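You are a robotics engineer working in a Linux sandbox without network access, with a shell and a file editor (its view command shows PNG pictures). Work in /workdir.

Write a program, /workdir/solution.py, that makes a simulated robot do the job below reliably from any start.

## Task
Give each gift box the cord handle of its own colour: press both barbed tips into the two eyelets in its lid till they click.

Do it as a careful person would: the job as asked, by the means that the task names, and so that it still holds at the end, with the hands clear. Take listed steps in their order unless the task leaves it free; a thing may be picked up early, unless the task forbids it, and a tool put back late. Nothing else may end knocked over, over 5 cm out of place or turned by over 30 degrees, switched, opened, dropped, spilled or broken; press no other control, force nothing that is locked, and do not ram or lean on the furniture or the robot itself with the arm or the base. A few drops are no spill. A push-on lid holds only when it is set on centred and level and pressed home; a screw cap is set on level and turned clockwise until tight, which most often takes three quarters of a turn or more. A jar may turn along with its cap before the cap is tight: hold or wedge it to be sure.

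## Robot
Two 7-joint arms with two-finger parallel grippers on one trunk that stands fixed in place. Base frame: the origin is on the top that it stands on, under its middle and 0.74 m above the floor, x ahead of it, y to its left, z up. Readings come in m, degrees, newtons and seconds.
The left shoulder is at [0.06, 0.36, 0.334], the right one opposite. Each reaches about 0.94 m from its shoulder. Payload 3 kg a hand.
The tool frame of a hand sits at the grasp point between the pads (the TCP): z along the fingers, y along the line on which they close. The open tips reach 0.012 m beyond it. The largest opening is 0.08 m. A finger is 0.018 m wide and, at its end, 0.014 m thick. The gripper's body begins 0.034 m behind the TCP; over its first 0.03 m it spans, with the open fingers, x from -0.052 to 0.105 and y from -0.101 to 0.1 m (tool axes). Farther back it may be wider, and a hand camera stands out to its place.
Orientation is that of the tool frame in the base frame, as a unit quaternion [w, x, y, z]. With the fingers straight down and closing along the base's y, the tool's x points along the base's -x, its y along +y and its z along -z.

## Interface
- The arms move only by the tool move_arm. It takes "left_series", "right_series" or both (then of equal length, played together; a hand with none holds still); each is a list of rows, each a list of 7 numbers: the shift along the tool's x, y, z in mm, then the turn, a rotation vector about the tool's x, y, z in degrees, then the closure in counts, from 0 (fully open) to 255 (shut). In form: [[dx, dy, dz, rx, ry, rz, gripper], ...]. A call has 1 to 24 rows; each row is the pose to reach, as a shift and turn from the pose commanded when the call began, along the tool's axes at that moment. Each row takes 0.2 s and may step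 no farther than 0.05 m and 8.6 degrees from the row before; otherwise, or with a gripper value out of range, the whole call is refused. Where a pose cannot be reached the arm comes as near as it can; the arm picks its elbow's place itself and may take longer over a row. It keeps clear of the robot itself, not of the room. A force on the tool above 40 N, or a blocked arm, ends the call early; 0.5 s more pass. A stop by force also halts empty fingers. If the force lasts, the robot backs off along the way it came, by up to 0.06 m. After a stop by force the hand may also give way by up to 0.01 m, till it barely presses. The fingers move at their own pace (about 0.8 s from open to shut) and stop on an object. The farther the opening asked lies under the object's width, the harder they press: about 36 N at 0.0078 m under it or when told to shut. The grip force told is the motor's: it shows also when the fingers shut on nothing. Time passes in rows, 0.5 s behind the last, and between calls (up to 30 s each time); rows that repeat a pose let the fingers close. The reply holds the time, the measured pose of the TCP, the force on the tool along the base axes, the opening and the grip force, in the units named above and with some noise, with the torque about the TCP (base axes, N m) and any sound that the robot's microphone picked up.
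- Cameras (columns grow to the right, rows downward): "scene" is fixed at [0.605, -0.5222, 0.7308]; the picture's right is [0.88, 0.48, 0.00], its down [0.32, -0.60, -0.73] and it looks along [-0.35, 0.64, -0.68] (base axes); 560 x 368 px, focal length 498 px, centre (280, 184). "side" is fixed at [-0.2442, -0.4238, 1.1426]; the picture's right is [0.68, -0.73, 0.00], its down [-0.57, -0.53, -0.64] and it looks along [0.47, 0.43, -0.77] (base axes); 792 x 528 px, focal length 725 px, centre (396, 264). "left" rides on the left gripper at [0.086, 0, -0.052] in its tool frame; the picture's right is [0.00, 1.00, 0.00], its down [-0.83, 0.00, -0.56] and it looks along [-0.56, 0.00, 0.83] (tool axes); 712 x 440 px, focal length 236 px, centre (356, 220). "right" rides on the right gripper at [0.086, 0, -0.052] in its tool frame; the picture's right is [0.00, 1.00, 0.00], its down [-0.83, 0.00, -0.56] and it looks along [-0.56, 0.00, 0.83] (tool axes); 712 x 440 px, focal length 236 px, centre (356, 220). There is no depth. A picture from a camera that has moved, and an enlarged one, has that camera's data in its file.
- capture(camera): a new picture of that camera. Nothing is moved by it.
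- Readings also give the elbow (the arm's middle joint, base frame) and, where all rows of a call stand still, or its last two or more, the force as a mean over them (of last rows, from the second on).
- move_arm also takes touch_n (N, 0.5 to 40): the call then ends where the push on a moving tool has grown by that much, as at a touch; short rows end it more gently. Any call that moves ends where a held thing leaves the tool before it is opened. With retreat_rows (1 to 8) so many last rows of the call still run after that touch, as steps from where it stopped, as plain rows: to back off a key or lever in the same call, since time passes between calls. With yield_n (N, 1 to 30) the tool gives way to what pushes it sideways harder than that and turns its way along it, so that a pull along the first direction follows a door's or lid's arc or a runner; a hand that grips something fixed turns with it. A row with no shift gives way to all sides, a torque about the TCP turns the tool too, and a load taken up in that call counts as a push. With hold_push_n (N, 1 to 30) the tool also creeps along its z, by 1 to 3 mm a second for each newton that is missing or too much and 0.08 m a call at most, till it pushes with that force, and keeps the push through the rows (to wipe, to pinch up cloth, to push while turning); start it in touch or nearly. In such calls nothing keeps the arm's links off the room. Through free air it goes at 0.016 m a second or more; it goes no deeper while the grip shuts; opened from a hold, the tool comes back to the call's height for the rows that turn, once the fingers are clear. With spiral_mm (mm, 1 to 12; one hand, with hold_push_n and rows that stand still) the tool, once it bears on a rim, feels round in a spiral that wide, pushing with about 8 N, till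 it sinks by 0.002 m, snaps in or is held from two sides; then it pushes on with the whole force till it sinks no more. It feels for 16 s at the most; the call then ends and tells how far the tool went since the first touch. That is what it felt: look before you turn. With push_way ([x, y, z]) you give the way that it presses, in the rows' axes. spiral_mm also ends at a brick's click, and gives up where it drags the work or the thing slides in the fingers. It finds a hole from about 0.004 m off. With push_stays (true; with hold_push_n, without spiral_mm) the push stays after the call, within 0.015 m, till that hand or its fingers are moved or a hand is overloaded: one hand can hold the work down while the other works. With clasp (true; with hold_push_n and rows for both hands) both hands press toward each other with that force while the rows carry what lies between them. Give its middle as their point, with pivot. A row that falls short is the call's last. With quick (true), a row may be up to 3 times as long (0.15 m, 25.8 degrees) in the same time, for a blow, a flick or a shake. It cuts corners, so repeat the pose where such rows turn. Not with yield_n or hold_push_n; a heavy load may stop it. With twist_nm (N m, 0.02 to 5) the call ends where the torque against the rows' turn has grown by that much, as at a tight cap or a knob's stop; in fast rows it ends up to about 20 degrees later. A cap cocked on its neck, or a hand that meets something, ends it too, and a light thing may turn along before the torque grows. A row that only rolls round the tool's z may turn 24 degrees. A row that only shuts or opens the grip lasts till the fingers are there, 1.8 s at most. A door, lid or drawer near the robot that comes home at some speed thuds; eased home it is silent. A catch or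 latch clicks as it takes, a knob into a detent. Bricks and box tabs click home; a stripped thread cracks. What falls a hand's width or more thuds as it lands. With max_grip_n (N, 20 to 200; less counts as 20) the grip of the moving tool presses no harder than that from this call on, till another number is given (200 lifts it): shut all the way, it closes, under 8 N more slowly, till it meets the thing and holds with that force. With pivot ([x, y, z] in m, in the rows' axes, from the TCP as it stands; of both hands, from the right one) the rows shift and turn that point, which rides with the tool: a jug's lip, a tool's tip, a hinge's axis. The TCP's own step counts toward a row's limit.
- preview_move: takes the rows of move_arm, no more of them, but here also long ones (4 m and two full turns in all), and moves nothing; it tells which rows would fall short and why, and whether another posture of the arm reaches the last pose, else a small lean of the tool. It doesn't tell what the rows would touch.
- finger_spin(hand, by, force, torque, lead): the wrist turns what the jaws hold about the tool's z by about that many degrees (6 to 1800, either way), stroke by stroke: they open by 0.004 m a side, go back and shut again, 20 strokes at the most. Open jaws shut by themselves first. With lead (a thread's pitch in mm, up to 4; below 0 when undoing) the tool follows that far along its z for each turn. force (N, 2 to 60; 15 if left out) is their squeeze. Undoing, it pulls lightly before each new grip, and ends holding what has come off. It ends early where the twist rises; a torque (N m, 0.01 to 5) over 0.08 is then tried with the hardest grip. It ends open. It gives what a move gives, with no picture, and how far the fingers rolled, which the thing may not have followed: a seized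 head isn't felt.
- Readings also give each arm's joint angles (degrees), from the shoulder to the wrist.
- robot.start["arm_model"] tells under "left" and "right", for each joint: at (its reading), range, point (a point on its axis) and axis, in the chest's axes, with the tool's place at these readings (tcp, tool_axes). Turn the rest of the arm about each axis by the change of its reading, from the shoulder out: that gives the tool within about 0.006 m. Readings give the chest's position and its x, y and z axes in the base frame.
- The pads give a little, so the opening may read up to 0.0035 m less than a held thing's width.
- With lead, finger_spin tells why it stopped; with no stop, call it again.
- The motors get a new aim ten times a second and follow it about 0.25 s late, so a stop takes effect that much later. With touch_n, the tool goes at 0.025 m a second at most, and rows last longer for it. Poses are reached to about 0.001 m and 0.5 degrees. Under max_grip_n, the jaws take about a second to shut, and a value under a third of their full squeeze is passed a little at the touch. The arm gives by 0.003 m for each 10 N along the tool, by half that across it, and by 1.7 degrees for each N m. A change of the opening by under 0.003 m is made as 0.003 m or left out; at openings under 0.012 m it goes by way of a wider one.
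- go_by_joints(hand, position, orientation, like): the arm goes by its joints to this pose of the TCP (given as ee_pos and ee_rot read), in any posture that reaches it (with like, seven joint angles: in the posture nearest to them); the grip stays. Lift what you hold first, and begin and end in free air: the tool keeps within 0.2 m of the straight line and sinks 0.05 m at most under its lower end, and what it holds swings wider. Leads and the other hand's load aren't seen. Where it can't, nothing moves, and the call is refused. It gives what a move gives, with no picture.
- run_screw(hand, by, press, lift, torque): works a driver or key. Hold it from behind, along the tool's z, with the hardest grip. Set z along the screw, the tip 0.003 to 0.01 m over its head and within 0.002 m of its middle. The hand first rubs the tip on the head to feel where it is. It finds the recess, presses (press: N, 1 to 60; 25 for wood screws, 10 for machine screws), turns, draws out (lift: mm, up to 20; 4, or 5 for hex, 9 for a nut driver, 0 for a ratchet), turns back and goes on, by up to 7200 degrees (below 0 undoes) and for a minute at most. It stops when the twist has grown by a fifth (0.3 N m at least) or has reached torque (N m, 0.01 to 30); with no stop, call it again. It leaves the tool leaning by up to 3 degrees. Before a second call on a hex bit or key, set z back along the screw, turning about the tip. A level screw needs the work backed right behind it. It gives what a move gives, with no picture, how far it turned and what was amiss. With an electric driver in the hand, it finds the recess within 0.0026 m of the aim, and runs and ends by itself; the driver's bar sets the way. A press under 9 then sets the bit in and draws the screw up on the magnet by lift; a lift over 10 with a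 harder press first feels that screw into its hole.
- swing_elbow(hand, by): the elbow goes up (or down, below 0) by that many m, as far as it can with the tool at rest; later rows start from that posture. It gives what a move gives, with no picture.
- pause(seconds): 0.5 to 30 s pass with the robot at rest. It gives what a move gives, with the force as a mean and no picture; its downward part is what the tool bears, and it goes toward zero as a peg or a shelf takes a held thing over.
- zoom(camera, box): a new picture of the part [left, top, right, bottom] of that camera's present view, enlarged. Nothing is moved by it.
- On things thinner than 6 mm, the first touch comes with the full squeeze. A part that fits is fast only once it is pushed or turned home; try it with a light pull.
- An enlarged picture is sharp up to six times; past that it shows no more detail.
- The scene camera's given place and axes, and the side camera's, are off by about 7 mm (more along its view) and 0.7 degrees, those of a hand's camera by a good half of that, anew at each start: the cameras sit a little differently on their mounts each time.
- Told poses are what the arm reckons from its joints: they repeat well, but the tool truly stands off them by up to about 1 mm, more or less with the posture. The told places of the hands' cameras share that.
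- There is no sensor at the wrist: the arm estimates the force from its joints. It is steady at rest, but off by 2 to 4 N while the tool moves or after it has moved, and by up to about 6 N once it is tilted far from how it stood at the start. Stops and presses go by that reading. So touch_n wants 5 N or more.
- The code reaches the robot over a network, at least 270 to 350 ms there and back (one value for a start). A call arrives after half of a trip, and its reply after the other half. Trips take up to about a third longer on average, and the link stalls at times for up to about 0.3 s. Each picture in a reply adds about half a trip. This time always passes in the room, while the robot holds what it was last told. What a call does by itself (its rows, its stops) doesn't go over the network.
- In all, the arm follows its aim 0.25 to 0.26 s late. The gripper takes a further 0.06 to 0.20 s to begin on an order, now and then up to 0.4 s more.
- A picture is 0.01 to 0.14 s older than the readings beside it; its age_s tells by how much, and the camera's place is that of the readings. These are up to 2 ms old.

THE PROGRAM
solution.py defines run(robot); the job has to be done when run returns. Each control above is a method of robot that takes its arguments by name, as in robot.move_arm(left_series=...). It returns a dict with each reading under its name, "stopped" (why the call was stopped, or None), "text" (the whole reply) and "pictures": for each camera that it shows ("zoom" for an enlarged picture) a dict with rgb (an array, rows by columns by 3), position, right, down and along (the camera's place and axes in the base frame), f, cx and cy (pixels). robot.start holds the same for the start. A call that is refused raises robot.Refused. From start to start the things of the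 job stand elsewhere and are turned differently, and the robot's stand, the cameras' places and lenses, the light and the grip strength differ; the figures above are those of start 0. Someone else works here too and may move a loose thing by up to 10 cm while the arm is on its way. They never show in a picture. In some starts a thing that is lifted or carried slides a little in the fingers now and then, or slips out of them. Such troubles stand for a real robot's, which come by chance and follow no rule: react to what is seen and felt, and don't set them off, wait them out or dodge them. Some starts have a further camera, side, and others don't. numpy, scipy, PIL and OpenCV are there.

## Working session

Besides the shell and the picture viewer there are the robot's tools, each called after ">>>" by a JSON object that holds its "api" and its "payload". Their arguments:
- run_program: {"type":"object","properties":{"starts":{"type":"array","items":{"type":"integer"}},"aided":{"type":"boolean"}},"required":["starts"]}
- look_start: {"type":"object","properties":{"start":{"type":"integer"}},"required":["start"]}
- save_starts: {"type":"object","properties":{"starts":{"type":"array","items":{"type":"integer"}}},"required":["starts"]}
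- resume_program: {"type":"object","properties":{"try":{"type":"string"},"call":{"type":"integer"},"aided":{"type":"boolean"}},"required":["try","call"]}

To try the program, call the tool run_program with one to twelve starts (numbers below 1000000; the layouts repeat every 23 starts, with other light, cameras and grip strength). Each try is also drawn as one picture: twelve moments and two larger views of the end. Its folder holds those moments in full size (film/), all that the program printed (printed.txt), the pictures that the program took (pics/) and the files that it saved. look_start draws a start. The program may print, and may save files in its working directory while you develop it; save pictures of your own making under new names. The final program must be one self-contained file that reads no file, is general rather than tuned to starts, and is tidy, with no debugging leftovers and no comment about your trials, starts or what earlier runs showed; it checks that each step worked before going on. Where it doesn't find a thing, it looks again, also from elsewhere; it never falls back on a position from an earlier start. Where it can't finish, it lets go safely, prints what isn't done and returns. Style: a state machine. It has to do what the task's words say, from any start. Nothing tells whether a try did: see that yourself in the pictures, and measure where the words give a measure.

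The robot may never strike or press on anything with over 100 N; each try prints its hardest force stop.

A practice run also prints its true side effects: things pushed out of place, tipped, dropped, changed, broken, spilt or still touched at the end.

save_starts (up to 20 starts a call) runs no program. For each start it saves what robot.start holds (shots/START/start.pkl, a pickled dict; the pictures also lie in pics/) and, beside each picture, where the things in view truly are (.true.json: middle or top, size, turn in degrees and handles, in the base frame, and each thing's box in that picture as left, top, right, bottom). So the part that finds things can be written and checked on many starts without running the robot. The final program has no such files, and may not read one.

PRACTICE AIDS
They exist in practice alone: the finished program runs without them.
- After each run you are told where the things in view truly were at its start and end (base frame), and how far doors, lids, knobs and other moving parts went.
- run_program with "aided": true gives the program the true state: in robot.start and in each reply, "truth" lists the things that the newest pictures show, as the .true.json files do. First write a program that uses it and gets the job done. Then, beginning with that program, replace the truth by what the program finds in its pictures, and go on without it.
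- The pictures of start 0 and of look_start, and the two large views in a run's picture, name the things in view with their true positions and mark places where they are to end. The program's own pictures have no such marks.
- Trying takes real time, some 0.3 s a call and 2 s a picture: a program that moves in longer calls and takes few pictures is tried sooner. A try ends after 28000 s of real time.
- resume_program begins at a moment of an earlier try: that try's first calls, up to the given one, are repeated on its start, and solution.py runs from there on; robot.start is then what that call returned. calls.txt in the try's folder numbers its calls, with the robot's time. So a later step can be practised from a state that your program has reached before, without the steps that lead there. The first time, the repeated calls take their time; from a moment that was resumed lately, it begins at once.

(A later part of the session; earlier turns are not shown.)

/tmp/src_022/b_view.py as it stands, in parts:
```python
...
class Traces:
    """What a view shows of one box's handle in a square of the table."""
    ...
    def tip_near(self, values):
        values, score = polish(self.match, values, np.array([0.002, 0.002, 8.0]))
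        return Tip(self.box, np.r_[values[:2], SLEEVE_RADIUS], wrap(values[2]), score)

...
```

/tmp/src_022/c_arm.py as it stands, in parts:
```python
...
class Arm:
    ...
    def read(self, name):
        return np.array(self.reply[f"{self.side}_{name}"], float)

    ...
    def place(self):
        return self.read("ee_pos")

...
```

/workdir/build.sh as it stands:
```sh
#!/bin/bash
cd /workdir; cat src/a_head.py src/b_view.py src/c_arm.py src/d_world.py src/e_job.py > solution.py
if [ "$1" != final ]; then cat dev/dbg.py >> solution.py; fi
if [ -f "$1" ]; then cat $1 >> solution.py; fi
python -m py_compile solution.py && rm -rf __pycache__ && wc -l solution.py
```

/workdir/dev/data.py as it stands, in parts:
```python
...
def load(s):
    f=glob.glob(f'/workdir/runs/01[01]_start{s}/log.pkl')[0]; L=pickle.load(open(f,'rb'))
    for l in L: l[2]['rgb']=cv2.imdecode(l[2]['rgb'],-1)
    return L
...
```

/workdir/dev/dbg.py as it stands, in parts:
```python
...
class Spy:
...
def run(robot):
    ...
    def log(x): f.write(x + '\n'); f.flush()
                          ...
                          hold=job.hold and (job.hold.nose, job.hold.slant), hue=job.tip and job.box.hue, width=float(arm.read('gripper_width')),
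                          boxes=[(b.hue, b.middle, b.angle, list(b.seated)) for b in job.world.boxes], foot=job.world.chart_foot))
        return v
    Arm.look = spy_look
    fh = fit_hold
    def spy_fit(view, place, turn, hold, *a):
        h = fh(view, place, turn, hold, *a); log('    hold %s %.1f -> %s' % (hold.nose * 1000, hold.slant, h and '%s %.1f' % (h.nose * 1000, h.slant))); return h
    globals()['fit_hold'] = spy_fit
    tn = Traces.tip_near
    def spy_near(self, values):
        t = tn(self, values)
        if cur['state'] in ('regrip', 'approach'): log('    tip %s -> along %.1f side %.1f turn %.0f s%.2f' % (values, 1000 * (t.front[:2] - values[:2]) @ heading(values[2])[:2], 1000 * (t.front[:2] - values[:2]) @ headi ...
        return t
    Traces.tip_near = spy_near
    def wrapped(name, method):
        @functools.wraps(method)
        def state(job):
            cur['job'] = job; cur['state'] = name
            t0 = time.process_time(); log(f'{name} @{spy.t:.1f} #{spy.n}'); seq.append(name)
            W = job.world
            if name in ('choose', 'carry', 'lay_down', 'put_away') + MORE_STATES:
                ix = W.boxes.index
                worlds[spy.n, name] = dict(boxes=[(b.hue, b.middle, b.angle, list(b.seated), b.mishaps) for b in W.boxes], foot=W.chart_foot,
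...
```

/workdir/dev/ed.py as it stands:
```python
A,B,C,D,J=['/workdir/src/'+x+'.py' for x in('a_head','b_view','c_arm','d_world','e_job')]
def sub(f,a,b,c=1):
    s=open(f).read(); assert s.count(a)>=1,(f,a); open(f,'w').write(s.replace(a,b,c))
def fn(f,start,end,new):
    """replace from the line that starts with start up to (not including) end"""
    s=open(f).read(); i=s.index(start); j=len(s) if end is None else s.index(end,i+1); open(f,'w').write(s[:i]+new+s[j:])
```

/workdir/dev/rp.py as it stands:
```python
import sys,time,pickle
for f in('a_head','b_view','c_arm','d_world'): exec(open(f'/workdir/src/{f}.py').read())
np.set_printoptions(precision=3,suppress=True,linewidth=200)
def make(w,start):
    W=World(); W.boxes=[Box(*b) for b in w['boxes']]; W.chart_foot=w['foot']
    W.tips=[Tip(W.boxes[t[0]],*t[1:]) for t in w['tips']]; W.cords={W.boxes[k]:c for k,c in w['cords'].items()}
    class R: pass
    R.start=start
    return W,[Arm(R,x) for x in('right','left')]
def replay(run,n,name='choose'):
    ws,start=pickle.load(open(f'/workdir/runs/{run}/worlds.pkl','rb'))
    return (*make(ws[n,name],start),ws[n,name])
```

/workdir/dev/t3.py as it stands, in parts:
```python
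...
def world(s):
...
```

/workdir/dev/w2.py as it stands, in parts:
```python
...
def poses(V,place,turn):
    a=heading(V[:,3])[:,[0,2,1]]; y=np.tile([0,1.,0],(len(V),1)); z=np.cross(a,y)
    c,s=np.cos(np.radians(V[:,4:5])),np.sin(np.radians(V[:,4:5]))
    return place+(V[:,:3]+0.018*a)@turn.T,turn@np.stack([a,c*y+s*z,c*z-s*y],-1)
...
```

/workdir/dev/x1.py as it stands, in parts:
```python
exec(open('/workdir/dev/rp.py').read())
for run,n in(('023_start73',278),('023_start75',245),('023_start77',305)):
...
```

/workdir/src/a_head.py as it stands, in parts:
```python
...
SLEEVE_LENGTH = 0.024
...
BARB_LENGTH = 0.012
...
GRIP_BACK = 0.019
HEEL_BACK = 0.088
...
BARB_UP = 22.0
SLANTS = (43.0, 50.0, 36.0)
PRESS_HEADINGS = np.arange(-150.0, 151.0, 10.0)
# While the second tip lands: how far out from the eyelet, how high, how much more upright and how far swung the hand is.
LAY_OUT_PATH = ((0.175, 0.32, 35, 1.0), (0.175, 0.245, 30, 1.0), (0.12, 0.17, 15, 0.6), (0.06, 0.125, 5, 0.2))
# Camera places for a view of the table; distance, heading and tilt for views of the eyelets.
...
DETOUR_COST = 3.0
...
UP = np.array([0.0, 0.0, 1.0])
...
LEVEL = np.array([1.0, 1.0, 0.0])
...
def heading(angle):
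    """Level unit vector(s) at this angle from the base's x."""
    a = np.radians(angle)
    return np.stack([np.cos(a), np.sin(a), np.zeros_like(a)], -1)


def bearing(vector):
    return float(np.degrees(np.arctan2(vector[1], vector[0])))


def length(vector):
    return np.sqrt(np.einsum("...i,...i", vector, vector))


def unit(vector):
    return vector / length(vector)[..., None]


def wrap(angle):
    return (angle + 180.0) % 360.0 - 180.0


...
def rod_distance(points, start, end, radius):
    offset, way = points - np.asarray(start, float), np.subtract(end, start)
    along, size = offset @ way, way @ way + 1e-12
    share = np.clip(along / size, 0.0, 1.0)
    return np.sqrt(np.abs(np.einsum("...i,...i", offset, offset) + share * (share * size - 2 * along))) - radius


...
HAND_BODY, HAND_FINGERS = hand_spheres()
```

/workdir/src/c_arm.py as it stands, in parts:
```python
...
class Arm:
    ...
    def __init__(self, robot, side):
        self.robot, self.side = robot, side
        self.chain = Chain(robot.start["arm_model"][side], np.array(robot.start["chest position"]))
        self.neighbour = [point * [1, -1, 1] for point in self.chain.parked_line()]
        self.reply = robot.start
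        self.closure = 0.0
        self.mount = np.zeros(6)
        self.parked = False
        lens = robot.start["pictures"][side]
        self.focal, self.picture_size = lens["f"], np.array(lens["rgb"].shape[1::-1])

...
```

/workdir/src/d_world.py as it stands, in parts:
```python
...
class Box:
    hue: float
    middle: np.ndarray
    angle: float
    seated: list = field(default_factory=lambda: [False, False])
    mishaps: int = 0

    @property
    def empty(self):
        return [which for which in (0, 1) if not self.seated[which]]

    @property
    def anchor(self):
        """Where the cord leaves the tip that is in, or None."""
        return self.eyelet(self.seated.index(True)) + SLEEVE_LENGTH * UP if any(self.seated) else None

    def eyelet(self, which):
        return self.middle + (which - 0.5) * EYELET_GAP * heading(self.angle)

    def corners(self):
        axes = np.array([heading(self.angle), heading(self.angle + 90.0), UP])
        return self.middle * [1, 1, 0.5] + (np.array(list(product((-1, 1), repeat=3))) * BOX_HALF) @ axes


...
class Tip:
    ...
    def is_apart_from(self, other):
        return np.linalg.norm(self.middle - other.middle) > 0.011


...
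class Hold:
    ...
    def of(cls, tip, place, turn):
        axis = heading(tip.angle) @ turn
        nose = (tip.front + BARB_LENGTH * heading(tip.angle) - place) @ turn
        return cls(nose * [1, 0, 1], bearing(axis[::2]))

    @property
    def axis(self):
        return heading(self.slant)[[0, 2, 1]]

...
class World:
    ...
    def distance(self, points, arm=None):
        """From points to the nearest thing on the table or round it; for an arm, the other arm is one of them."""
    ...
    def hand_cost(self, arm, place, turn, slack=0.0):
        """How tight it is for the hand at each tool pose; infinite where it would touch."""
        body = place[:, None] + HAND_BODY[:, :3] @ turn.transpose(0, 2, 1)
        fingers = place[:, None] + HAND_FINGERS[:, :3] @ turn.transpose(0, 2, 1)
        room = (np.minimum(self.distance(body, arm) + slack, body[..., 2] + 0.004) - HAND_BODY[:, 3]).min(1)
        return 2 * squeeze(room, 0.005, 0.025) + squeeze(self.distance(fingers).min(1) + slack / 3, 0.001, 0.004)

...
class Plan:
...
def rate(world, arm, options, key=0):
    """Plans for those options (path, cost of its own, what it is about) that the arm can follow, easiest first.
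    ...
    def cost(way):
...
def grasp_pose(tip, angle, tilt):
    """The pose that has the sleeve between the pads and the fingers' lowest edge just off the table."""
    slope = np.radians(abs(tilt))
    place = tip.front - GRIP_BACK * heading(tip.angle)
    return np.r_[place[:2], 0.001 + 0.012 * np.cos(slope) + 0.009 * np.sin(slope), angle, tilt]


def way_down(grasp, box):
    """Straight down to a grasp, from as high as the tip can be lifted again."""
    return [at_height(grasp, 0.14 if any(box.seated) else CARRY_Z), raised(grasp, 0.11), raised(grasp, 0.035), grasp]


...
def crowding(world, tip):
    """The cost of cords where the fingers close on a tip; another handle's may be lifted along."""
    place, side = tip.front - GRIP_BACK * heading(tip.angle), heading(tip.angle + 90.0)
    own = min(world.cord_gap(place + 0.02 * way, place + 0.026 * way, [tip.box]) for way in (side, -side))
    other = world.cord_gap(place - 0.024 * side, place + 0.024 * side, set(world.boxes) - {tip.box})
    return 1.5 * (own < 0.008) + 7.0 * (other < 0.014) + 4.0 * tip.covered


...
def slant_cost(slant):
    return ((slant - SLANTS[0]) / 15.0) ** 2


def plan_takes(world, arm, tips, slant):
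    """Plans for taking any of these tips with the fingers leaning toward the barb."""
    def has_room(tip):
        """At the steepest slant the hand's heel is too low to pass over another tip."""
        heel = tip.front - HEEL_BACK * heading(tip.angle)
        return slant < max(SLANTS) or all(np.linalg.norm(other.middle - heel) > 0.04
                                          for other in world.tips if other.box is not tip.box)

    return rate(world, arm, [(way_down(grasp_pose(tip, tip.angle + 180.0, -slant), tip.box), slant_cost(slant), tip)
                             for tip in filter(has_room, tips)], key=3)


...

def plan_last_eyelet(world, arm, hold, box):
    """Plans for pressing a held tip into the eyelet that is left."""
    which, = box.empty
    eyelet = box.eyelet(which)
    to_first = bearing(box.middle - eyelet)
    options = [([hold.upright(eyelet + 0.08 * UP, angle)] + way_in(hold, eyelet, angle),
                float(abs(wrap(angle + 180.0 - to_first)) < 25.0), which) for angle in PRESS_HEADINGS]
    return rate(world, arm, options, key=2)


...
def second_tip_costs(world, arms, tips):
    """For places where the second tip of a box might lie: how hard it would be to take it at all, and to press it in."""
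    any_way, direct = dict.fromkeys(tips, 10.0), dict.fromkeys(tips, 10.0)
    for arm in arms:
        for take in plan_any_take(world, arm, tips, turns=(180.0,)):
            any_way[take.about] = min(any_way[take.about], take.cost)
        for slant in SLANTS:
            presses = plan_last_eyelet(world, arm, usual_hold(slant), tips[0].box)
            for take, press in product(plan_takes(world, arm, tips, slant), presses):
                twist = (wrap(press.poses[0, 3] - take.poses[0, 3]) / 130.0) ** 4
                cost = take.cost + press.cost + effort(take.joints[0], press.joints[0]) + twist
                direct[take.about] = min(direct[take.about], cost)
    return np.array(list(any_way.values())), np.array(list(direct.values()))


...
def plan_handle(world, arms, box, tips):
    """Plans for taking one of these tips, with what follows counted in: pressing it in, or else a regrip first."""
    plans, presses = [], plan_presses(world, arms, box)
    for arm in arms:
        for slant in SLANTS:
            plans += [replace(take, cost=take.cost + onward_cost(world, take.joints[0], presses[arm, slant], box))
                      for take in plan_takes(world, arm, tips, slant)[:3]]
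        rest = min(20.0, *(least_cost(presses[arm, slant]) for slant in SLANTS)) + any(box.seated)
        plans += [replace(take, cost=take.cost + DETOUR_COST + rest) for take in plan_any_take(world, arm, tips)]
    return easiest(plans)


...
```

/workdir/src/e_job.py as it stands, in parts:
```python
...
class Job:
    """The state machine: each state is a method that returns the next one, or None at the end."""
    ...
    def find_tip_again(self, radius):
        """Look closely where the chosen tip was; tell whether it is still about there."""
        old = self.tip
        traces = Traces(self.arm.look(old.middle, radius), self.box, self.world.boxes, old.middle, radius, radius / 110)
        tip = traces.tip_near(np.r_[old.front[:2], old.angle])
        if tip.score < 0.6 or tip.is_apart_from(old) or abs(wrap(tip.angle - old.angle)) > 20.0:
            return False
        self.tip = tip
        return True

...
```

```bash
cd /workdir && cat > /tmp/e.py <<'EOF'
import sys; sys.path.insert(0,'/workdir/dev')
from ed import *
sub(A,'''SLANTS = (43.0, 50.0, 36.0)
''','''SLANTS = (43.0, 50.0, 36.0)
# Fingers that close askew on a lying tip turn it into line: the angles, with what they cost.
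SKEWS = {0.0: 0.0, -13.0: 1.0, 13.0: 1.0, -25.0: 4.0, 25.0: 4.0}
''')
sub(D,'''    @property
    def middle(self):
        return self.front - SLEEVE_LENGTH / 2 * heading(self.angle)
''','''    @property
    def middle(self):
        return self.front - SLEEVE_LENGTH / 2 * heading(self.angle)

    @property
    def grip(self):
        return self.front - GRIP_BACK * heading(self.angle)
''')
sub(D,'''        axis = heading(tip.angle) @ turn
        nose = (tip.front + BARB_LENGTH * heading(tip.angle) - place) @ turn
        return cls(nose * [1, 0, 1], bearing(axis[::2]))
''','''        axis = unit(heading(tip.angle) @ turn * [1, 0, 1])
        return cls((tip.grip - place) @ turn * [1, 0, 1] + (BARB_LENGTH + GRIP_BACK) * axis, bearing(axis[::2]))
''')
sub(D,'''    place = tip.front - GRIP_BACK * heading(tip.angle)
    return np.r_[place[:2], 0.001''','''    return np.r_[tip.grip[:2], 0.001''')
sub(D,'place, side = tip.front - GRIP_BACK * heading(tip.angle), heading(tip.angle + 90.0)','place, side = tip.grip, heading(tip.angle + 90.0)')
fn(D,'def plan_takes(','def plan_last_eyelet','''def plan_takes(world, arm, tips, slant, skews=(0.0,)):
    """Plans for taking any of these tips with the fingers leaning toward the barb."""
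    def has_room(tip, skew):
        """At the steepest slant the hand's heel is too low to pass over another tip."""
        heel = tip.front - HEEL_BACK * heading(tip.angle + skew)
        others = [other for other in world.tips if other.box is not tip.box]
        return slant < max(SLANTS) or all(length(other.middle - heel) > 0.04 for other in others)

    options = [(way_down(grasp_pose(tip, tip.angle + 180.0 + skew, -slant), tip.box), slant_cost(slant) + SKEWS[skew], tip)
               for tip, skew in product(tips, skews) if has_room(tip, skew)]
    return rate(world, arm, options, key=3)


def plan_any_take(world, arm, tips, turns=(180.0,), skews=(0.0,)):
    """Plans for taking a tip in whatever way there is room for; with the camera over its barb it can be regripped."""
    options = [(way_down(grasp_pose(tip, tip.angle + turn + skew, tilt), tip.box),
                (tilt / 60.0) ** 2 + DETOUR_COST * (not turn) + SKEWS[skew] / 2, tip)
               for tip, turn, skew, tilt in product(tips, turns, skews, (-42, -28, -14, 0, 14, 24))]
    return rate(world, arm, options, key=3)


''')
sub(D,'plan_any_take(world, arm, tips, turns=(180.0,))','plan_any_take(world, arm, tips)')
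sub(D,'for take in plan_takes(world, arm, tips, slant)[:3]]','for take in plan_takes(world, arm, tips, slant, SKEWS)[:4]]')
sub(D,'''        plans += [replace(take, cost=take.cost + DETOUR_COST + rest) for take in plan_any_take(world, arm, tips)]
''','''        plans += [replace(take, cost=take.cost + DETOUR_COST + rest)
                  for take in plan_any_take(world, arm, tips, (180.0, 0.0), SKEWS)]
''')
sub(D,'''        room = (np.minimum(self.distance(body, arm) + slack, body[..., 2] + 0.004) - HAND_BODY[:, 3]).min(1)
''','''        gaps = np.minimum(self.distance(body, arm), rod_distance(body, arm.foot, arm.foot + 0.08 * UP, 0.11))
        room = (np.minimum(gaps + slack, body[..., 2] + 0.004) - HAND_BODY[:, 3]).min(1)
''')
sub(C,'''        self.reply = robot.start
''','''        self.foot = self.chain.points[0] * LEVEL
        self.reply = robot.start
''')
fn(J,'''        tip = traces.tip_near(np.r_[old.front''','''        self.tip = tip
        return True''','''        guesses = [np.r_[(old.grip + (GRIP_BACK + ahead) * heading(angle))[:2], angle]
                   for ahead, angle in product((0.0, 0.006), old.angle + np.array([0.0, -22.0, 22.0]))]
        tip = max(map(traces.tip_near, guesses), key=lambda tip: tip.score)
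        if tip.score < 0.7 or tip.is_apart_from(old) or abs(wrap(tip.angle - old.angle)) > 35.0:
            return False
''')
sub('/workdir/dev/dbg.py','''    tn = Traces.tip_near
    def spy_near(self, values):
        t = tn(self, values)
        if cur['state'] in ('regrip', 'approach'): log('    tip %s -> along %.1f side %.1f turn %.0f s%.2f' % (values, 1000 * (t.front[:2] - values[:2]) @ heading(values[2])[:2], 1000 * (t.front[:2] - values[:2]) @ heading(values[2] + 90)[:2], wrap(t.angle - values[2]), t.score))
        return t
    Traces.tip_near = spy_near
''','''    fta = Job.find_tip_again
    def spy_again(job, *a):
        o = job.tip; ok = fta(job, *a); t = job.tip; d = 1000 * (t.grip - o.grip)
        log('    tip %s -> ' % o.front + ('along %.1f side %.1f turn %.0f s%.2f' % (d @ heading(o.angle), d @ heading(o.angle + 90), wrap(t.angle - o.angle), t.score) if ok else 'not found'))
        return ok
    Job.find_tip_again = spy_again
''')
EOF
python /tmp/e.py && ./build.sh && cat > dev/x2.py <<'EOF'
exec(open('/workdir/dev/rp.py').read())
import glob
for run in sys.argv[1:]:
    ws,start=pickle.load(open(f'/workdir/runs/{run}/worlds.pkl','rb'))
    for (n,name),w in ws.items():
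        if name!='choose': continue
        W,arms=make(w,start); t0=time.time(); o=''
        for box in W.boxes:
            tips=[t for t in W.tips if t.box is box]
            if not tips or not box.empty: continue
            P=plan_handle(W,arms,box,tips)
            if P:
                p=P[0]; sk=wrap(2*(p.poses[3,3]-p.about.angle))/2
                o+=' | %d%s %s c%.1f skew %d tilt %d'%(box.hue,'*'*any(box.seated),p.arm.side[0],p.cost,round(sk),p.poses[3,4])
            else: o+=' | %d none'%box.hue
        print(run,n,'%.0fs'%(time.time()-t0),o,flush=True)
        if n>305 and '77' in run: break
EOF
(OMP_NUM_THREADS=1 python dev/x2.py 023_start73 023_start75 023_start23 > /tmp/a.txt & OMP_NUM_THREADS=1 python dev/x2.py 023_start77 023_start74 > /tmp/b.txt; wait); cat /tmp/a.txt /tmp/b.txt
```

```text
1784 solution.py
023_start73 29 18s  | -75 l c3.1 skew 0 tilt -36 | -17 l c6.5 skew -13 tilt -50 | 128 r c3.5 skew 0 tilt -36
023_start73 69 15s  | -75 r c3.8 skew 0 tilt -36 | -17 l c6.6 skew -13 tilt -50 | 128* l c2.0 skew 0 tilt -43
023_start73 112 14s  | -75 l c3.6 skew 0 tilt -43 | -17 l c6.6 skew -13 tilt -50
023_start73 167 6s  | -75 l c3.7 skew 0 tilt -43 | -17* l c4.3 skew 0 tilt 14
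023_start73 194 8s  | -75 l c3.6 skew 0 tilt -43 | -17* l c4.1 skew 13 tilt -36
023_start73 236 6s  | -75* r c3.4 skew 0 tilt -43 | -17* l c4.1 skew 13 tilt -36
023_start73 278 3s  | -17* r c5.6 skew 13 tilt -50
023_start73 281 3s  | -17* r c5.7 skew 13 tilt -50
023_start75 29 18s  | -90 r c2.5 skew 0 tilt -43 | -31 l c5.3 skew -13 tilt -36 | 140 r c3.3 skew 0 tilt -43
023_start75 70 10s  | -90* r c4.2 skew 0 tilt 0 | -31 l c3.3 skew -13 tilt -36 | 140 r c3.3 skew 0 tilt -43
023_start75 124 9s  | -31 l c3.3 skew 0 tilt -36 | 140 r c3.3 skew 0 tilt -43
023_start75 163 6s  | -31 l c3.4 skew -13 tilt -36 | 140* l c2.6 skew -13 tilt -43
023_start75 204 3s  | -31* l c4.6 skew 0 tilt -43 | 140* l c3.3 skew -13 tilt -43
023_start75 245 2s  | 140* l c3.2 skew -13 tilt -43
023_start75 248 2s  | 140* l c2.9 skew -13 tilt -43
023_start23 29 14s  | -78 r c2.6 skew 0 tilt -43 | -21 l c3.8 skew 0 tilt -36 | 130 r c5.7 skew 0 tilt 14
023_start23 83 8s  | -78* r c4.1 skew 0 tilt 14 | -21 l c3.1 skew 0 tilt -36 | 130 r c5.7 skew 0 tilt 14
023_start23 150 7s  | -21 l c3.3 skew 0 tilt -43 | 130 r c5.7 skew 0 tilt 14
023_start23 190 4s  | -21* r c4.2 skew 0 tilt 14 | 130 r c5.7 skew 0 tilt 14
023_start23 245 4s  | 130 r c6.2 skew 0 tilt 14
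023_start23 299 1s  | 130* l c4.3 skew 0 tilt -14
023_start77 29 15s  | -79 r c10.0 skew 0 tilt -14 | -22 r c12.8 skew 0 tilt 24 | 131 r c4.7 skew 0 tilt -36
023_start77 72 10s  | -79 r c9.1 skew 0 tilt -14 | -22 r c8.2 skew 0 tilt 24 | 131* l c4.2 skew 0 tilt -14
023_start77 125 9s  | -79 r c9.2 skew 0 tilt -14 | -22 r c8.2 skew 0 tilt 24
023_start77 184 4s  | -79 r c9.1 skew 0 tilt -14 | -22* l c5.2 skew 0 tilt 14
023_start77 243 3s  | -79 r c9.7 skew 0 tilt -14
023_start77 305 1s  | -79* r c8.5 skew -25 tilt -42
023_start77 308 1s  | -79* r c8.5 skew -25 tilt -42
023_start74 29 18s  | -89 l c4.0 skew 0 tilt -36 | -32 l c8.0 skew -13 tilt 24 | 140 r c9.9 skew -13 tilt -36
023_start74 71 12s  | -89* l c2.4 skew 0 tilt -36 | -32 l c8.2 skew -13 tilt 24 | 140 r c9.6 skew 0 tilt -36
023_start74 110 10s  | -32 l c7.7 skew -13 tilt 24 | 140 r c9.4 skew -13 tilt -36
023_start74 152 8s  | -32 l c8.2 skew -13 tilt 24 | 140* l c5.4 skew 0 tilt 0
023_start74 207 5s  | -32 l c7.7 skew -13 tilt 24
023_start74 231 5s  | -32 r c6.8 skew 13 tilt -36
023_start74 290 0s  | -32* l c4.5 skew 0 tilt -14
```

>>> {"api": "run_program", "payload": {"starts": [77,73,75,80,92,93,94,97,100,101,102,103], "aided": true}}

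```text
start 77: the program ran to its end; ended at 510 s after 297 calls; force stops 0; side effects: none; picture: runs/024_start77/film.png
truly, at the start (base frame, m): purple cord handle middle [0.135, -0.011, 0.003]; purple cord tip middle [0.197, 0.039, 0.006], turned -80.0 degrees; purple cord tip middle [0.208, -0.025, 0.006], turned -81.0 degrees; pink cord handle middle [0.093, -0.055, 0.003]; pink cord tip middle [0.153, -0.003, 0.006], turned -61.0 degrees; pink cord tip middle [0.164, -0.059, 0.006], turned -70.0 degrees; green cord handle middle [0.179, 0.12, 0.003]; green cord tip middle [0.242, 0.163, 0.007], turned -79.0 degrees; green cord tip middle [0.253, 0.104, 0.007], turned -79.0 degrees; purple cord spool middle [0.535, 0.53, 0.045], turned -90.0 degrees; handle chart middle [0.524, 0.123, 0.113], turned -89.0 degrees; purple gift box middle [0.352, 0.25, 0.03], turned -96.0 degrees; pink gift box middle [0.345, 0.085, 0.03], turned -90.0 degrees; green gift box middle [0.328, -0.054, 0.03], turned -86.0 degrees
truly, at the end (base frame, m): purple cord handle middle [0.293, 0.242, 0.036]; purple cord tip middle [0.348, 0.214, 0.066], turned 117.0 degrees; purple cord tip middle [0.211, 0.205, 0.007], turned -10.0 degrees; pink cord handle middle [0.354, 0.099, 0.075]; pink cord tip middle [0.345, 0.049, 0.066], turned 17.0 degrees; pink cord tip middle [0.345, 0.121, 0.066], turned -132.0 degrees; green cord handle middle [0.315, -0.064, 0.074]; green cord tip middle [0.33, -0.091, 0.066], turned -166.0 degrees; green cord tip middle [0.326, -0.019, 0.066], turned 31.0 degrees
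Not done: 1 of 2 tips aren't in the box at [0.35 0.25].
510 s ScagClumPo ScagCLRgClumPo ScagCLRgClumPo ScagCLRgClumPo ScagCLRgClumPo ScScSF [1, 2, 2]

start 73: the program ran to its end; ended at 616 s after 349 calls; force stops 0; side effects: none; picture: runs/024_start73/film.png
truly, at the start (base frame, m): purple cord handle middle [0.278, -0.085, 0.003]; purple cord tip middle [0.343, -0.045, 0.007], turned -82.0 degrees; purple cord tip middle [0.351, -0.105, 0.007], turned -82.0 degrees; pink cord handle middle [0.226, -0.205, 0.003]; pink cord tip middle [0.284, -0.156, 0.007], turned -72.0 degrees; pink cord tip middle [0.302, -0.213, 0.007], turned -72.0 degrees; green cord handle middle [0.181, 0.021, 0.003]; green cord tip middle [0.254, 0.043, 0.007], turned -96.0 degrees; green cord tip middle [0.247, -0.017, 0.007], turned -96.0 degrees; green gift box middle [0.432, -0.234, 0.03], turned -76.0 degrees; green webbing roll middle [0.625, -0.53, 0.013], turned -90.0 degrees; purple cord spool middle [0.635, 0.38, 0.045], turned -90.0 degrees; handle chart middle [0.617, -0.124, 0.113], turned -94.0 degrees; purple gift box middle [0.421, 0.095, 0.03], turned -95.0 degrees; pink gift box middle [0.431, -0.077, 0.03], turned -92.0 degrees
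truly, at the end (base frame, m): purple cord handle middle [0.453, 0.088, 0.063]; purple cord tip middle [0.424, 0.131, 0.066], turned 33.0 degrees; purple cord tip middle [0.418, 0.059, 0.066], turned 132.0 degrees; pink cord handle middle [0.439, -0.092, 0.073]; pink cord tip middle [0.43, -0.113, 0.066], turned 19.0 degrees; pink cord tip middle [0.432, -0.041, 0.066], turned 139.0 degrees; green cord handle middle [0.462, -0.226, 0.063]; green cord tip middle [0.441, -0.269, 0.066], turned 153.0 degrees; green cord tip middle [0.423, -0.199, 0.066], turned -18.0 degrees
616 s ScagClumPo ScagClumPo ScagCAo ScagClumPo ScagCLRgClCLRgClumPo ScagClumPo ScagCLRgClumPo SF [2, 2, 2]

start 75: the program ran to its end; ended at 553 s after 315 calls; force stops 0; side effects: none; picture: runs/024_start75/film.png
truly, at the start (base frame, m): purple cord handle middle [0.263, -0.09, 0.003]; purple cord tip middle [0.338, -0.092, 0.007], turned -115.0 degrees; purple cord tip middle [0.313, -0.146, 0.007], turned -115.0 degrees; pink cord handle middle [0.137, -0.154, 0.003]; pink cord tip middle [0.208, -0.126, 0.007], turned -92.0 degrees; pink cord tip middle [0.206, -0.186, 0.007], turned -92.0 degrees; green cord handle middle [0.257, 0.071, 0.003]; green cord tip middle [0.331, 0.086, 0.007], turned -102.0 degrees; green cord tip middle [0.319, 0.027, 0.007], turned -102.0 degrees; handle chart middle [0.618, 0.012, 0.113], turned -92.0 degrees; purple gift box middle [0.449, 0.097, 0.03], turned -68.0 degrees; green gift box middle [0.406, -0.279, 0.03], turned -93.0 degrees; purple cord spool middle [0.635, 0.38, 0.045], turned -90.0 degrees; pink gift box middle [0.439, -0.093, 0.03], turned -71.0 degrees; green webbing roll middle [0.625, -0.53, 0.013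], turned -90.0 degrees
truly, at the end (base frame, m): purple cord handle middle [0.459, 0.109, 0.075]; purple cord tip middle [0.436, 0.13, 0.066], turned -180.0 degrees; purple cord tip middle [0.463, 0.064, 0.066], turned 63.0 degrees; pink cord handle middle [0.454, -0.095, 0.074]; pink cord tip middle [0.427, -0.059, 0.066], turned -180.0 degrees; pink cord tip middle [0.45, -0.127, 0.066], turned -6.0 degrees; green cord handle middle [0.416, -0.255, 0.073]; green cord tip middle [0.405, -0.315, 0.066], turned -153.0 degrees; green cord tip middle [0.408, -0.244, 0.066], turned -48.0 degrees
553 s ScagClumPo ScagCLRgClumPo ScagClumPo Scao ScagClumPo ScagCClumPo ScagCLRgClumPo SF [2, 2, 2]

start 80: the program ran to its end; ended at 497 s after 305 calls; force stops 0; side effects: none; picture: runs/024_start80/film.png
truly, at the start (base frame, m): purple cord handle middle [0.265, 0.048, 0.003]; purple cord tip middle [0.339, 0.062, 0.007], turned -102.0 degrees; purple cord tip middle [0.326, 0.004, 0.007], turned -102.0 degrees; pink cord handle middle [0.219, -0.096, 0.003]; pink cord tip middle [0.289, -0.068, 0.007], turned -91.0 degrees; pink cord tip middle [0.288, -0.128, 0.007], turned -91.0 degrees; green cord handle middle [0.187, 0.163, 0.003]; green cord tip middle [0.261, 0.179, 0.007], turned -101.0 degrees; green cord tip middle [0.249, 0.12, 0.007], turned -101.0 degrees; handle chart middle [0.624, 0.05, 0.113], turned -87.0 degrees; purple gift box middle [0.453, 0.222, 0.03], turned -117.0 degrees; green gift box middle [0.447, -0.123, 0.03], turned -80.0 degrees; pink gift box middle [0.46, 0.03, 0.03], turned -94.0 degrees; purple cord spool middle [0.635, 0.48, 0.045], turned -90.0 degrees
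truly, at the end (base frame, m): purple cord handle middle [0.469, 0.221, 0.077]; purple cord tip middle [0.469, 0.255, 0.066], turned 109.0 degrees; purple cord tip middle [0.437, 0.19, 0.066], turned 18.0 degrees; pink cord handle middle [0.492, 0.035, 0.063]; pink cord tip middle [0.463, 0.066, 0.066], turned 107.0 degrees; pink cord tip middle [0.458, -0.006, 0.066], turned 40.0 degrees; green cord handle middle [0.475, -0.109, 0.062]; green cord tip middle [0.44, -0.087, 0.066], turned -122.0 degrees; green cord tip middle [0.453, -0.157, 0.066], turned 171.0 degrees
497 s ScagCClumPo ScagCLRgClumPo ScagClumPo ScagClumPo ScagClumPo ScagCLRgClumPo SF [2, 2, 2]

start 92: the program ran to its end; ended at 510 s after 287 calls; force stops 0; side effects: none; picture: runs/024_start92/film.png
truly, at the start (base frame, m): purple cord handle middle [0.228, 0.011, 0.003]; purple cord tip middle [0.293, 0.051, 0.007], turned -81.0 degrees; purple cord tip middle [0.302, -0.008, 0.007], turned -81.0 degrees; pink cord handle middle [0.237, -0.12, 0.003]; pink cord tip middle [0.296, -0.073, 0.007], turned -75.0 degrees; pink cord tip middle [0.312, -0.131, 0.007], turned -75.0 degrees; green cord handle middle [0.24, 0.312, 0.003]; green cord tip middle [0.316, 0.306, 0.007], turned -118.0 degrees; green cord tip middle [0.288, 0.253, 0.007], turned -118.0 degrees; handle chart middle [0.613, 0.127, 0.113], turned -92.0 degrees; pink gift box middle [0.435, 0.044, 0.03], turned -84.0 degrees; green gift box middle [0.445, -0.124, 0.03], turned -117.0 degrees; purple cord spool middle [0.635, 0.53, 0.045], turned -90.0 degrees; purple gift box middle [0.449, 0.236, 0.03], turned -78.0 degrees
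truly, at the end (base frame, m): purple cord handle middle [0.461, 0.246, 0.076]; purple cord tip middle [0.442, 0.272, 0.066], turned 141.0 degrees; purple cord tip middle [0.456, 0.201, 0.066], turned 43.0 degrees; pink cord handle middle [0.469, 0.04, 0.065]; pink cord tip middle [0.432, 0.079, 0.066], turned 9.0 degrees; pink cord tip middle [0.439, 0.008, 0.066], turned 124.0 degrees; green cord handle middle [0.477, -0.124, 0.065]; green cord tip middle [0.461, -0.092, 0.066], turned -122.0 degrees; green cord tip middle [0.429, -0.157, 0.066], turned 158.0 degrees
510 s ScagClumPo ScagClumPo ScagClumPo ScagClumPo ScagCLRgClumPo ScagClumPo SF [2, 2, 2]

start 93: the program ran to its end; ended at 606 s after 344 calls; force stops 0; side effects: none; picture: runs/024_start93/film.png
truly, at the start (base frame, m): purple cord handle middle [0.247, -0.017, 0.003]; purple cord tip middle [0.319, -0.015, 0.007], turned -107.0 degrees; purple cord tip middle [0.301, -0.074, 0.006], turned -107.0 degrees; pink cord handle middle [0.2, -0.2, 0.003]; pink cord tip middle [0.245, -0.138, 0.007], turned -59.0 degrees; pink cord tip middle [0.275, -0.19, 0.007], turned -59.0 degrees; green cord handle middle [0.174, -0.031, 0.003]; green cord tip middle [0.213, 0.034, 0.006], turned -59.0 degrees; green cord tip middle [0.243, -0.012, 0.007], turned -66.0 degrees; green gift box middle [0.451, -0.275, 0.03], turned -104.0 degrees; handle chart middle [0.616, -0.128, 0.113], turned -93.0 degrees; purple cord spool middle [0.635, 0.38, 0.045], turned -90.0 degrees; pink gift box middle [0.414, -0.056, 0.03], turned -79.0 degrees; purple gift box middle [0.422, 0.1, 0.03], turned -62.0 degrees; green webbing roll middle [0.625, -0.53, 0.013], turned -90.0 degrees
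truly, at the end (base frame, m): purple cord handle middle [0.44, 0.102, 0.075]; purple cord tip middle [0.439, 0.069, 0.066], turned -137.0 degrees; purple cord tip middle [0.405, 0.132, 0.066], turned -60.0 degrees; pink cord handle middle [0.445, -0.045, 0.064]; pink cord tip middle [0.407, -0.02, 0.066], turned 48.0 degrees; pink cord tip middle [0.421, -0.091, 0.066], turned 137.0 degrees; green cord handle middle [0.467, -0.281, 0.076]; green cord tip middle [0.46, -0.24, 0.066], turned 128.0 degrees; green cord tip middle [0.442, -0.309, 0.066], turned 87.0 degrees
606 s ScagCLRgClumPo ScagCLRgClumPo ScagClumPo ScagClumCLRgClumPo ScagClumPo ScagCLRgClumPo SF [2, 2, 2]

start 94: the program ran to its end; ended at 491 s after 289 calls; force stops 1, the hardest at 40 N; side effects: none; picture: runs/024_start94/film.png
truly, at the start (base frame, m): purple cord handle middle [0.226, -0.042, 0.003]; purple cord tip middle [0.286, 0.004, 0.007], turned -76.0 degrees; purple cord tip middle [0.301, -0.054, 0.007], turned -76.0 degrees; pink cord handle middle [0.263, -0.128, 0.003]; pink cord tip middle [0.334, -0.102, 0.007], turned -94.0 degrees; pink cord tip middle [0.331, -0.162, 0.007], turned -94.0 degrees; green cord handle middle [0.213, 0.154, 0.003]; green cord tip middle [0.281, 0.187, 0.007], turned -87.0 degrees; green cord tip middle [0.284, 0.127, 0.007], turned -87.0 degrees; purple gift box middle [0.468, 0.207, 0.03], turned -95.0 degrees; pink gift box middle [0.43, 0.049, 0.03], turned -108.0 degrees; handle chart middle [0.623, 0.034, 0.113], turned -93.0 degrees; green gift box middle [0.438, -0.129, 0.03], turned -106.0 degrees; purple cord spool middle [0.635, 0.48, 0.045], turned -90.0 degrees
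truly, at the end (base frame, m): purple cord handle middle [0.475, 0.219, 0.075]; purple cord tip middle [0.471, 0.243, 0.066], turned 111.0 degrees; purple cord tip middle [0.464, 0.171, 0.066], turned 7.0 degrees; pink cord handle middle [0.418, 0.026, 0.074]; pink cord tip middle [0.44, 0.082, 0.066], turned 100.0 degrees; pink cord tip middle [0.419, 0.013, 0.066], turned 26.0 degrees; green cord handle middle [0.469, -0.122, 0.065]; green cord tip middle [0.448, -0.094, 0.066], turned -102.0 degrees; green cord tip middle [0.428, -0.164, 0.066], turned 178.0 degrees
491 s ScagClumPo ScagClumPo ScagClumPo ScagClumPo ScagClumPo ScagCLRgClumPo SF [2, 2, 2]

start 97: the program ran to its end; ended at 544 s after 309 calls; force stops 0; side effects: none; picture: runs/024_start97/film.png
truly, at the start (base frame, m): purple cord handle middle [0.163, -0.056, 0.003]; purple cord tip middle [0.212, 0.001, 0.007], turned -64.0 degrees; purple cord tip middle [0.238, -0.052, 0.007], turned -64.0 degrees; pink cord handle middle [0.031, -0.139, 0.003]; pink cord tip middle [0.1, -0.106, 0.007], turned -88.0 degrees; pink cord tip middle [0.102, -0.166, 0.007], turned -88.0 degrees; green cord handle middle [0.13, 0.116, 0.003]; green cord tip middle [0.167, 0.183, 0.007], turned -52.0 degrees; green cord tip middle [0.204, 0.136, 0.007], turned -52.0 degrees; purple cord spool middle [0.535, 0.43, 0.045], turned -90.0 degrees; green gift box middle [0.338, -0.206, 0.03], turned -83.0 degrees; pink gift box middle [0.347, -0.05, 0.03], turned -106.0 degrees; handle chart middle [0.527, 0.024, 0.113], turned -89.0 degrees; green webbing roll middle [0.525, -0.48, 0.013], turned -90.0 degrees; purple gift box middle [0.317, 0.124, 0.03], turned -87.0 degrees
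truly, at the end (base frame, m): purple cord handle middle [0.299, 0.135, 0.073]; purple cord tip middle [0.316, 0.16, 0.066], turned 9.0 degrees; purple cord tip middle [0.319, 0.088, 0.066], turned 177.0 degrees; pink cord handle middle [0.319, -0.041, 0.069]; pink cord tip middle [0.337, -0.085, 0.066], turned 53.0 degrees; pink cord tip middle [0.356, -0.015, 0.066], turned 48.0 degrees; green cord handle middle [0.341, -0.211, 0.075]; green cord tip middle [0.342, -0.242, 0.066], turned -115.0 degrees; green cord tip middle [0.334, -0.171, 0.066], turned 61.0 degrees
544 s ScagClumPo ScagClumPo ScagCAo ScagClumPo ScagClumPo ScagClumPXPo ScagClumPo SF [2, 2, 2]

start 100: the program ran to its end; ended at 589 s after 355 calls; force stops 0; side effects: none; picture: runs/024_start100/film.png
truly, at the start (base frame, m): purple cord handle middle [0.135, -0.011, 0.003]; purple cord tip middle [0.197, 0.039, 0.006], turned -80.0 degrees; purple cord tip middle [0.208, -0.025, 0.006], turned -81.0 degrees; pink cord handle middle [0.093, -0.055, 0.003]; pink cord tip middle [0.153, -0.003, 0.006], turned -61.0 degrees; pink cord tip middle [0.164, -0.059, 0.006], turned -70.0 degrees; green cord handle middle [0.179, 0.12, 0.003]; green cord tip middle [0.242, 0.163, 0.007], turned -79.0 degrees; green cord tip middle [0.253, 0.104, 0.007], turned -79.0 degrees; purple cord spool middle [0.535, 0.53, 0.045], turned -90.0 degrees; handle chart middle [0.524, 0.123, 0.113], turned -89.0 degrees; green gift box middle [0.328, -0.054, 0.03], turned -86.0 degrees; pink gift box middle [0.345, 0.085, 0.03], turned -90.0 degrees; purple gift box middle [0.352, 0.25, 0.03], turned -96.0 degrees; green webbing roll middle [0.525, -0.38, 0.013], turned -90.0 degrees
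truly, at the end (base frame, m): purple cord handle middle [0.385, 0.261, 0.063]; purple cord tip middle [0.348, 0.214, 0.066], turned 118.0 degrees; purple cord tip middle [0.355, 0.286, 0.066], turned 75.0 degrees; pink cord handle middle [0.353, 0.1, 0.074]; pink cord tip middle [0.346, 0.049, 0.066], turned 17.0 degrees; pink cord tip middle [0.345, 0.121, 0.066], turned -177.0 degrees; green cord handle middle [0.333, -0.067, 0.074]; green cord tip middle [0.33, -0.09, 0.066], turned -134.0 degrees; green cord tip middle [0.325, -0.018, 0.066], turned 32.0 degrees
589 s ScagClumPo ScagClumPo ScagCLRgClumPo ScagCLRgClumPo ScagCLRgClumPXPo ScagCLRgCLRgClumPo SF [2, 2, 2]

start 101: the program ran to its end; ended at 566 s after 316 calls; force stops 0; side effects: none; picture: runs/024_start101/film.png
truly, at the start (base frame, m): purple cord handle middle [0.32, -0.095, 0.003]; purple cord tip middle [0.377, -0.045, 0.007], turned -72.0 degrees; purple cord tip middle [0.395, -0.102, 0.007], turned -72.0 degrees; pink cord handle middle [0.195, -0.179, 0.003]; pink cord tip middle [0.247, -0.124, 0.007], turned -66.0 degrees; pink cord tip middle [0.271, -0.179, 0.007], turned -66.0 degrees; green cord handle middle [0.154, 0.114, 0.003]; green cord tip middle [0.229, 0.104, 0.007], turned -120.0 degrees; green cord tip middle [0.199, 0.053, 0.007], turned -120.0 degrees; handle chart middle [0.618, 0.031, 0.113], turned -90.0 degrees; purple gift box middle [0.45, 0.166, 0.03], turned -116.0 degrees; pink gift box middle [0.453, -0.005, 0.03], turned -93.0 degrees; purple cord spool middle [0.635, 0.43, 0.045], turned -90.0 degrees; green gift box middle [0.421, -0.229, 0.03], turned -70.0 degrees; green webbing roll middle [0.625, -0.48, 0.013],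 turned -90.0 degrees
truly, at the end (base frame, m): purple cord handle middle [0.465, 0.161, 0.075]; purple cord tip middle [0.465, 0.198, 0.066], turned 99.0 degrees; purple cord tip middle [0.434, 0.133, 0.066], turned 20.0 degrees; pink cord handle middle [0.485, -0.007, 0.061]; pink cord tip middle [0.455, 0.031, 0.066], turned 43.0 degrees; pink cord tip middle [0.451, -0.041, 0.066], turned -16.0 degrees; green cord handle middle [0.399, -0.237, 0.072]; green cord tip middle [0.433, -0.263, 0.066], turned -170.0 degrees; green cord tip middle [0.408, -0.195, 0.066], turned -92.0 degrees
566 s ScacagClumPkumPo ScagCLRgClumPo ScagClumPo ScagClumPo ScagCClumPo ScagCLRgClumPo SF [2, 2, 2]

start 102: the program ran to its end; ended at 464 s after 281 calls; force stops 0; side effects: none; picture: runs/024_start102/film.png
truly, at the start (base frame, m): purple cord handle middle [0.257, -0.049, 0.003]; purple cord tip middle [0.332, -0.037, 0.007], turned -104.0 degrees; purple cord tip middle [0.318, -0.095, 0.007], turned -104.0 degrees; pink cord handle middle [0.173, -0.149, 0.003]; pink cord tip middle [0.231, -0.099, 0.007], turned -72.0 degrees; pink cord tip middle [0.249, -0.156, 0.007], turned -72.0 degrees; green cord handle middle [0.25, 0.036, 0.003]; green cord tip middle [0.287, 0.102, 0.007], turned -52.0 degrees; green cord tip middle [0.324, 0.055, 0.007], turned -52.0 degrees; handle chart middle [0.614, -0.018, 0.113], turned -91.0 degrees; purple gift box middle [0.446, 0.182, 0.03], turned -118.0 degrees; purple cord spool middle [0.635, 0.43, 0.045], turned -90.0 degrees; green gift box middle [0.468, -0.194, 0.03], turned -94.0 degrees; green webbing roll middle [0.625, -0.48, 0.013], turned -90.0 degrees; pink gift box middle [0.427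, -0.043, 0.03], turned -112.0 degrees
truly, at the end (base frame, m): purple cord handle middle [0.455, 0.19, 0.076]; purple cord tip middle [0.462, 0.213, 0.066], turned 112.0 degrees; purple cord tip middle [0.428, 0.15, 0.066], turned 56.0 degrees; pink cord handle middle [0.437, -0.054, 0.076]; pink cord tip middle [0.413, -0.077, 0.066], turned 24.0 degrees; pink cord tip middle [0.441, -0.01, 0.066], turned -139.0 degrees; green cord handle middle [0.484, -0.191, 0.075]; green cord tip middle [0.471, -0.158, 0.066], turned -148.0 degrees; green cord tip middle [0.466, -0.23, 0.066], turned 63.0 degrees
464 s ScagCClumPo ScagClumPo ScagClumPo ScagClumPo ScagClumPo ScagClumPo SF [2, 2, 2]

start 103: the program ran to its end; ended at 601 s after 345 calls; force stops 0; side effects: none; picture: runs/024_start103/film.png
truly, at the start (base frame, m): purple cord handle middle [0.265, 0.048, 0.003]; purple cord tip middle [0.339, 0.062, 0.007], turned -102.0 degrees; purple cord tip middle [0.326, 0.004, 0.007], turned -102.0 degrees; pink cord handle middle [0.219, -0.096, 0.003]; pink cord tip middle [0.289, -0.068, 0.007], turned -91.0 degrees; pink cord tip middle [0.288, -0.128, 0.007], turned -91.0 degrees; green cord handle middle [0.187, 0.163, 0.003]; green cord tip middle [0.261, 0.179, 0.007], turned -101.0 degrees; green cord tip middle [0.249, 0.12, 0.007], turned -101.0 degrees; purple cord spool middle [0.635, 0.48, 0.045], turned -90.0 degrees; green gift box middle [0.447, -0.123, 0.03], turned -80.0 degrees; handle chart middle [0.624, 0.05, 0.113], turned -87.0 degrees; purple gift box middle [0.453, 0.222, 0.03], turned -117.0 degrees; pink gift box middle [0.46, 0.03, 0.03], turned -94.0 degrees
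truly, at the end (base frame, m): purple cord handle middle [0.487, 0.218, 0.062]; purple cord tip middle [0.437, 0.191, 0.066], turned 121.0 degrees; purple cord tip middle [0.47, 0.255, 0.066], turned 13.0 degrees; pink cord handle middle [0.476, 0.023, 0.076]; pink cord tip middle [0.458, -0.006, 0.066], turned 42.0 degrees; pink cord tip middle [0.462, 0.066, 0.066], turned 11.0 degrees; green cord handle middle [0.474, -0.113, 0.07]; green cord tip middle [0.441, -0.087, 0.066], turned 143.0 degrees; green cord tip middle [0.453, -0.158, 0.066], turned 175.0 degrees
601 s ScagClumPo ScagCLRgClumPo ScagClumPo ScagCLRgCAo ScagClumPo ScagCClumPo ScagCLRgClumPo SF [2, 2, 2]
```

```bash
cd /workdir && grep -B12 -A10 "STOPPED" runs/024_start94/log.txt | grep -vE "zoom|capture|cpu|in reach" | sed 's/ n[0-9]* \[[^]]*\]//; s/  */ /g' | cut -c1-290; grep -h STOPPED runs/024*/log.txt | cut -c1-60,150-330
```

```text
aim @246.9 #136
 #137 249.9 move_arm l -> [0.4145 0.0222 0.097 ] F [-2.1 1.1 1.9] w 0.0115 q [ 37. 15. 6. 141. 151. 24. -166.]
 hold [16.6304 -0.3375 28.861 ] 43.2 -> [16.4108 0.0075 28.5966] 43.2
press @249.9 #138
 #139 252.5 move_arm l -> [0.4142 0.0222 0.0908] F [-2.4 1.7 1. ] w 0.0115 q [ 37. 16. 6. 140. 151. 24. -167.]
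 #140 253.7 move_arm l -> [0.4142 0.0218 0.0896] F [-2.4 -0.5 2.6] w 0.0115 q [ 37. 16. 6. 140. 151. 25. -167.]
 #141 254.9 move_arm l -> [0.4145 0.0217 0.0882] F [-2.5 0.4 4. ] w 0.0115 q [ 37. 17. 5. 140. 151. 25. -167.]
 #142 256.2 move_arm l -> [0.4145 0.0219 0.0864] F [-3.9 -0.5 4.3] w 0.0115 q [ 37. 17. 5. 140. 152. 25. -167.]
 #143 257.4 move_arm l -> [0.4143 0.022 0.085 ] F [-3.4 0.4 8.8] w 0.0115 q [ 37. 17. 5. 140. 152. 26. -168.]
 #144 258.6 move_arm l -> [0.4146 0.0221 0.0837] F [-5.3 2.3 15.2] w 0.0115 q [ 37. 17. 5. 140. 152. 26. -168.]
 #145 259.9 move_arm l -> [0.4141 0.0226 0.0795] F [-4.7 0.3 3.2] w 0.0115 q [ 37. 18. 5. 140. 152. 27. -168.] STOPPED stopped in row 2 (left hand): the force on the tool passed its limit at 40 N (the readings are from after the stop); the commanded pose is now the measured one <heard: sna
 #146 261.2 move_arm l -> [0.4141 0.0226 0.0794] F [-3.8 0.3 7.8] w 0.0115 q [ 38. 18. 5. 140. 152. 27. -168.]
 #147 262.4 move_arm l -> [0.4143 0.0219 0.0807] F [-2.3 1.2 -2.6] w 0.0115 q [ 38. 18. 5. 140. 152. 26. -168.]
 eyelet [0.4192 0.0135 0.0605] felt 0.0605
let_go @262.4 #147
 #148 264.5 move_arm l -> [0.4143 0.021 0.0811] F [-2.1 0.7 -0.2] w 0.0277 q [ 38. 18. 5. 140. 152. 26. -168.]
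 #149 266.5 move_arm l -> [0.3921 0.0604 0.1473] F [-1.6 0.5 0.1] w 0.0277 q [ 36. 2. 6. 150. 144. 22. -158.]
 #150 267.8 move_arm l -> [0.3916 0.0606 0.2003] F [-2.8 -0.3 0. ] w 0.0277 q [ 38. -7. 7. 152. 133. 16. -143.]
survey @267.8 #150
    #129 248.2 move_arm r n1 [  1.2  -0.4  25.5  -0.2   0.1   16.  11.  63.] STOPPED stopped in row 1 (right hand): the force on the tool changed by as much as was asked; the commanded pose now lies on the row's line, as far along as the too
    #199 356.1 move_arm l n1 [ -6.4  -0.5  24.7   0.1  -0.   -63.  14. -14.] STOPPED stopped in row 1 (left hand): the force on the tool changed by as much as was asked; the commanded pose now lies on the row's line, as far along as the tool
    #145 259.9 move_arm l n2 [  2.4  -0.2   1.8   0.    0.  140.  152.   27. -168.] STOPPED stopped in row 2 (left hand): the force on the tool passed its limit at 40 N (the readings are from after the stop); the commanded pose is now the me
```

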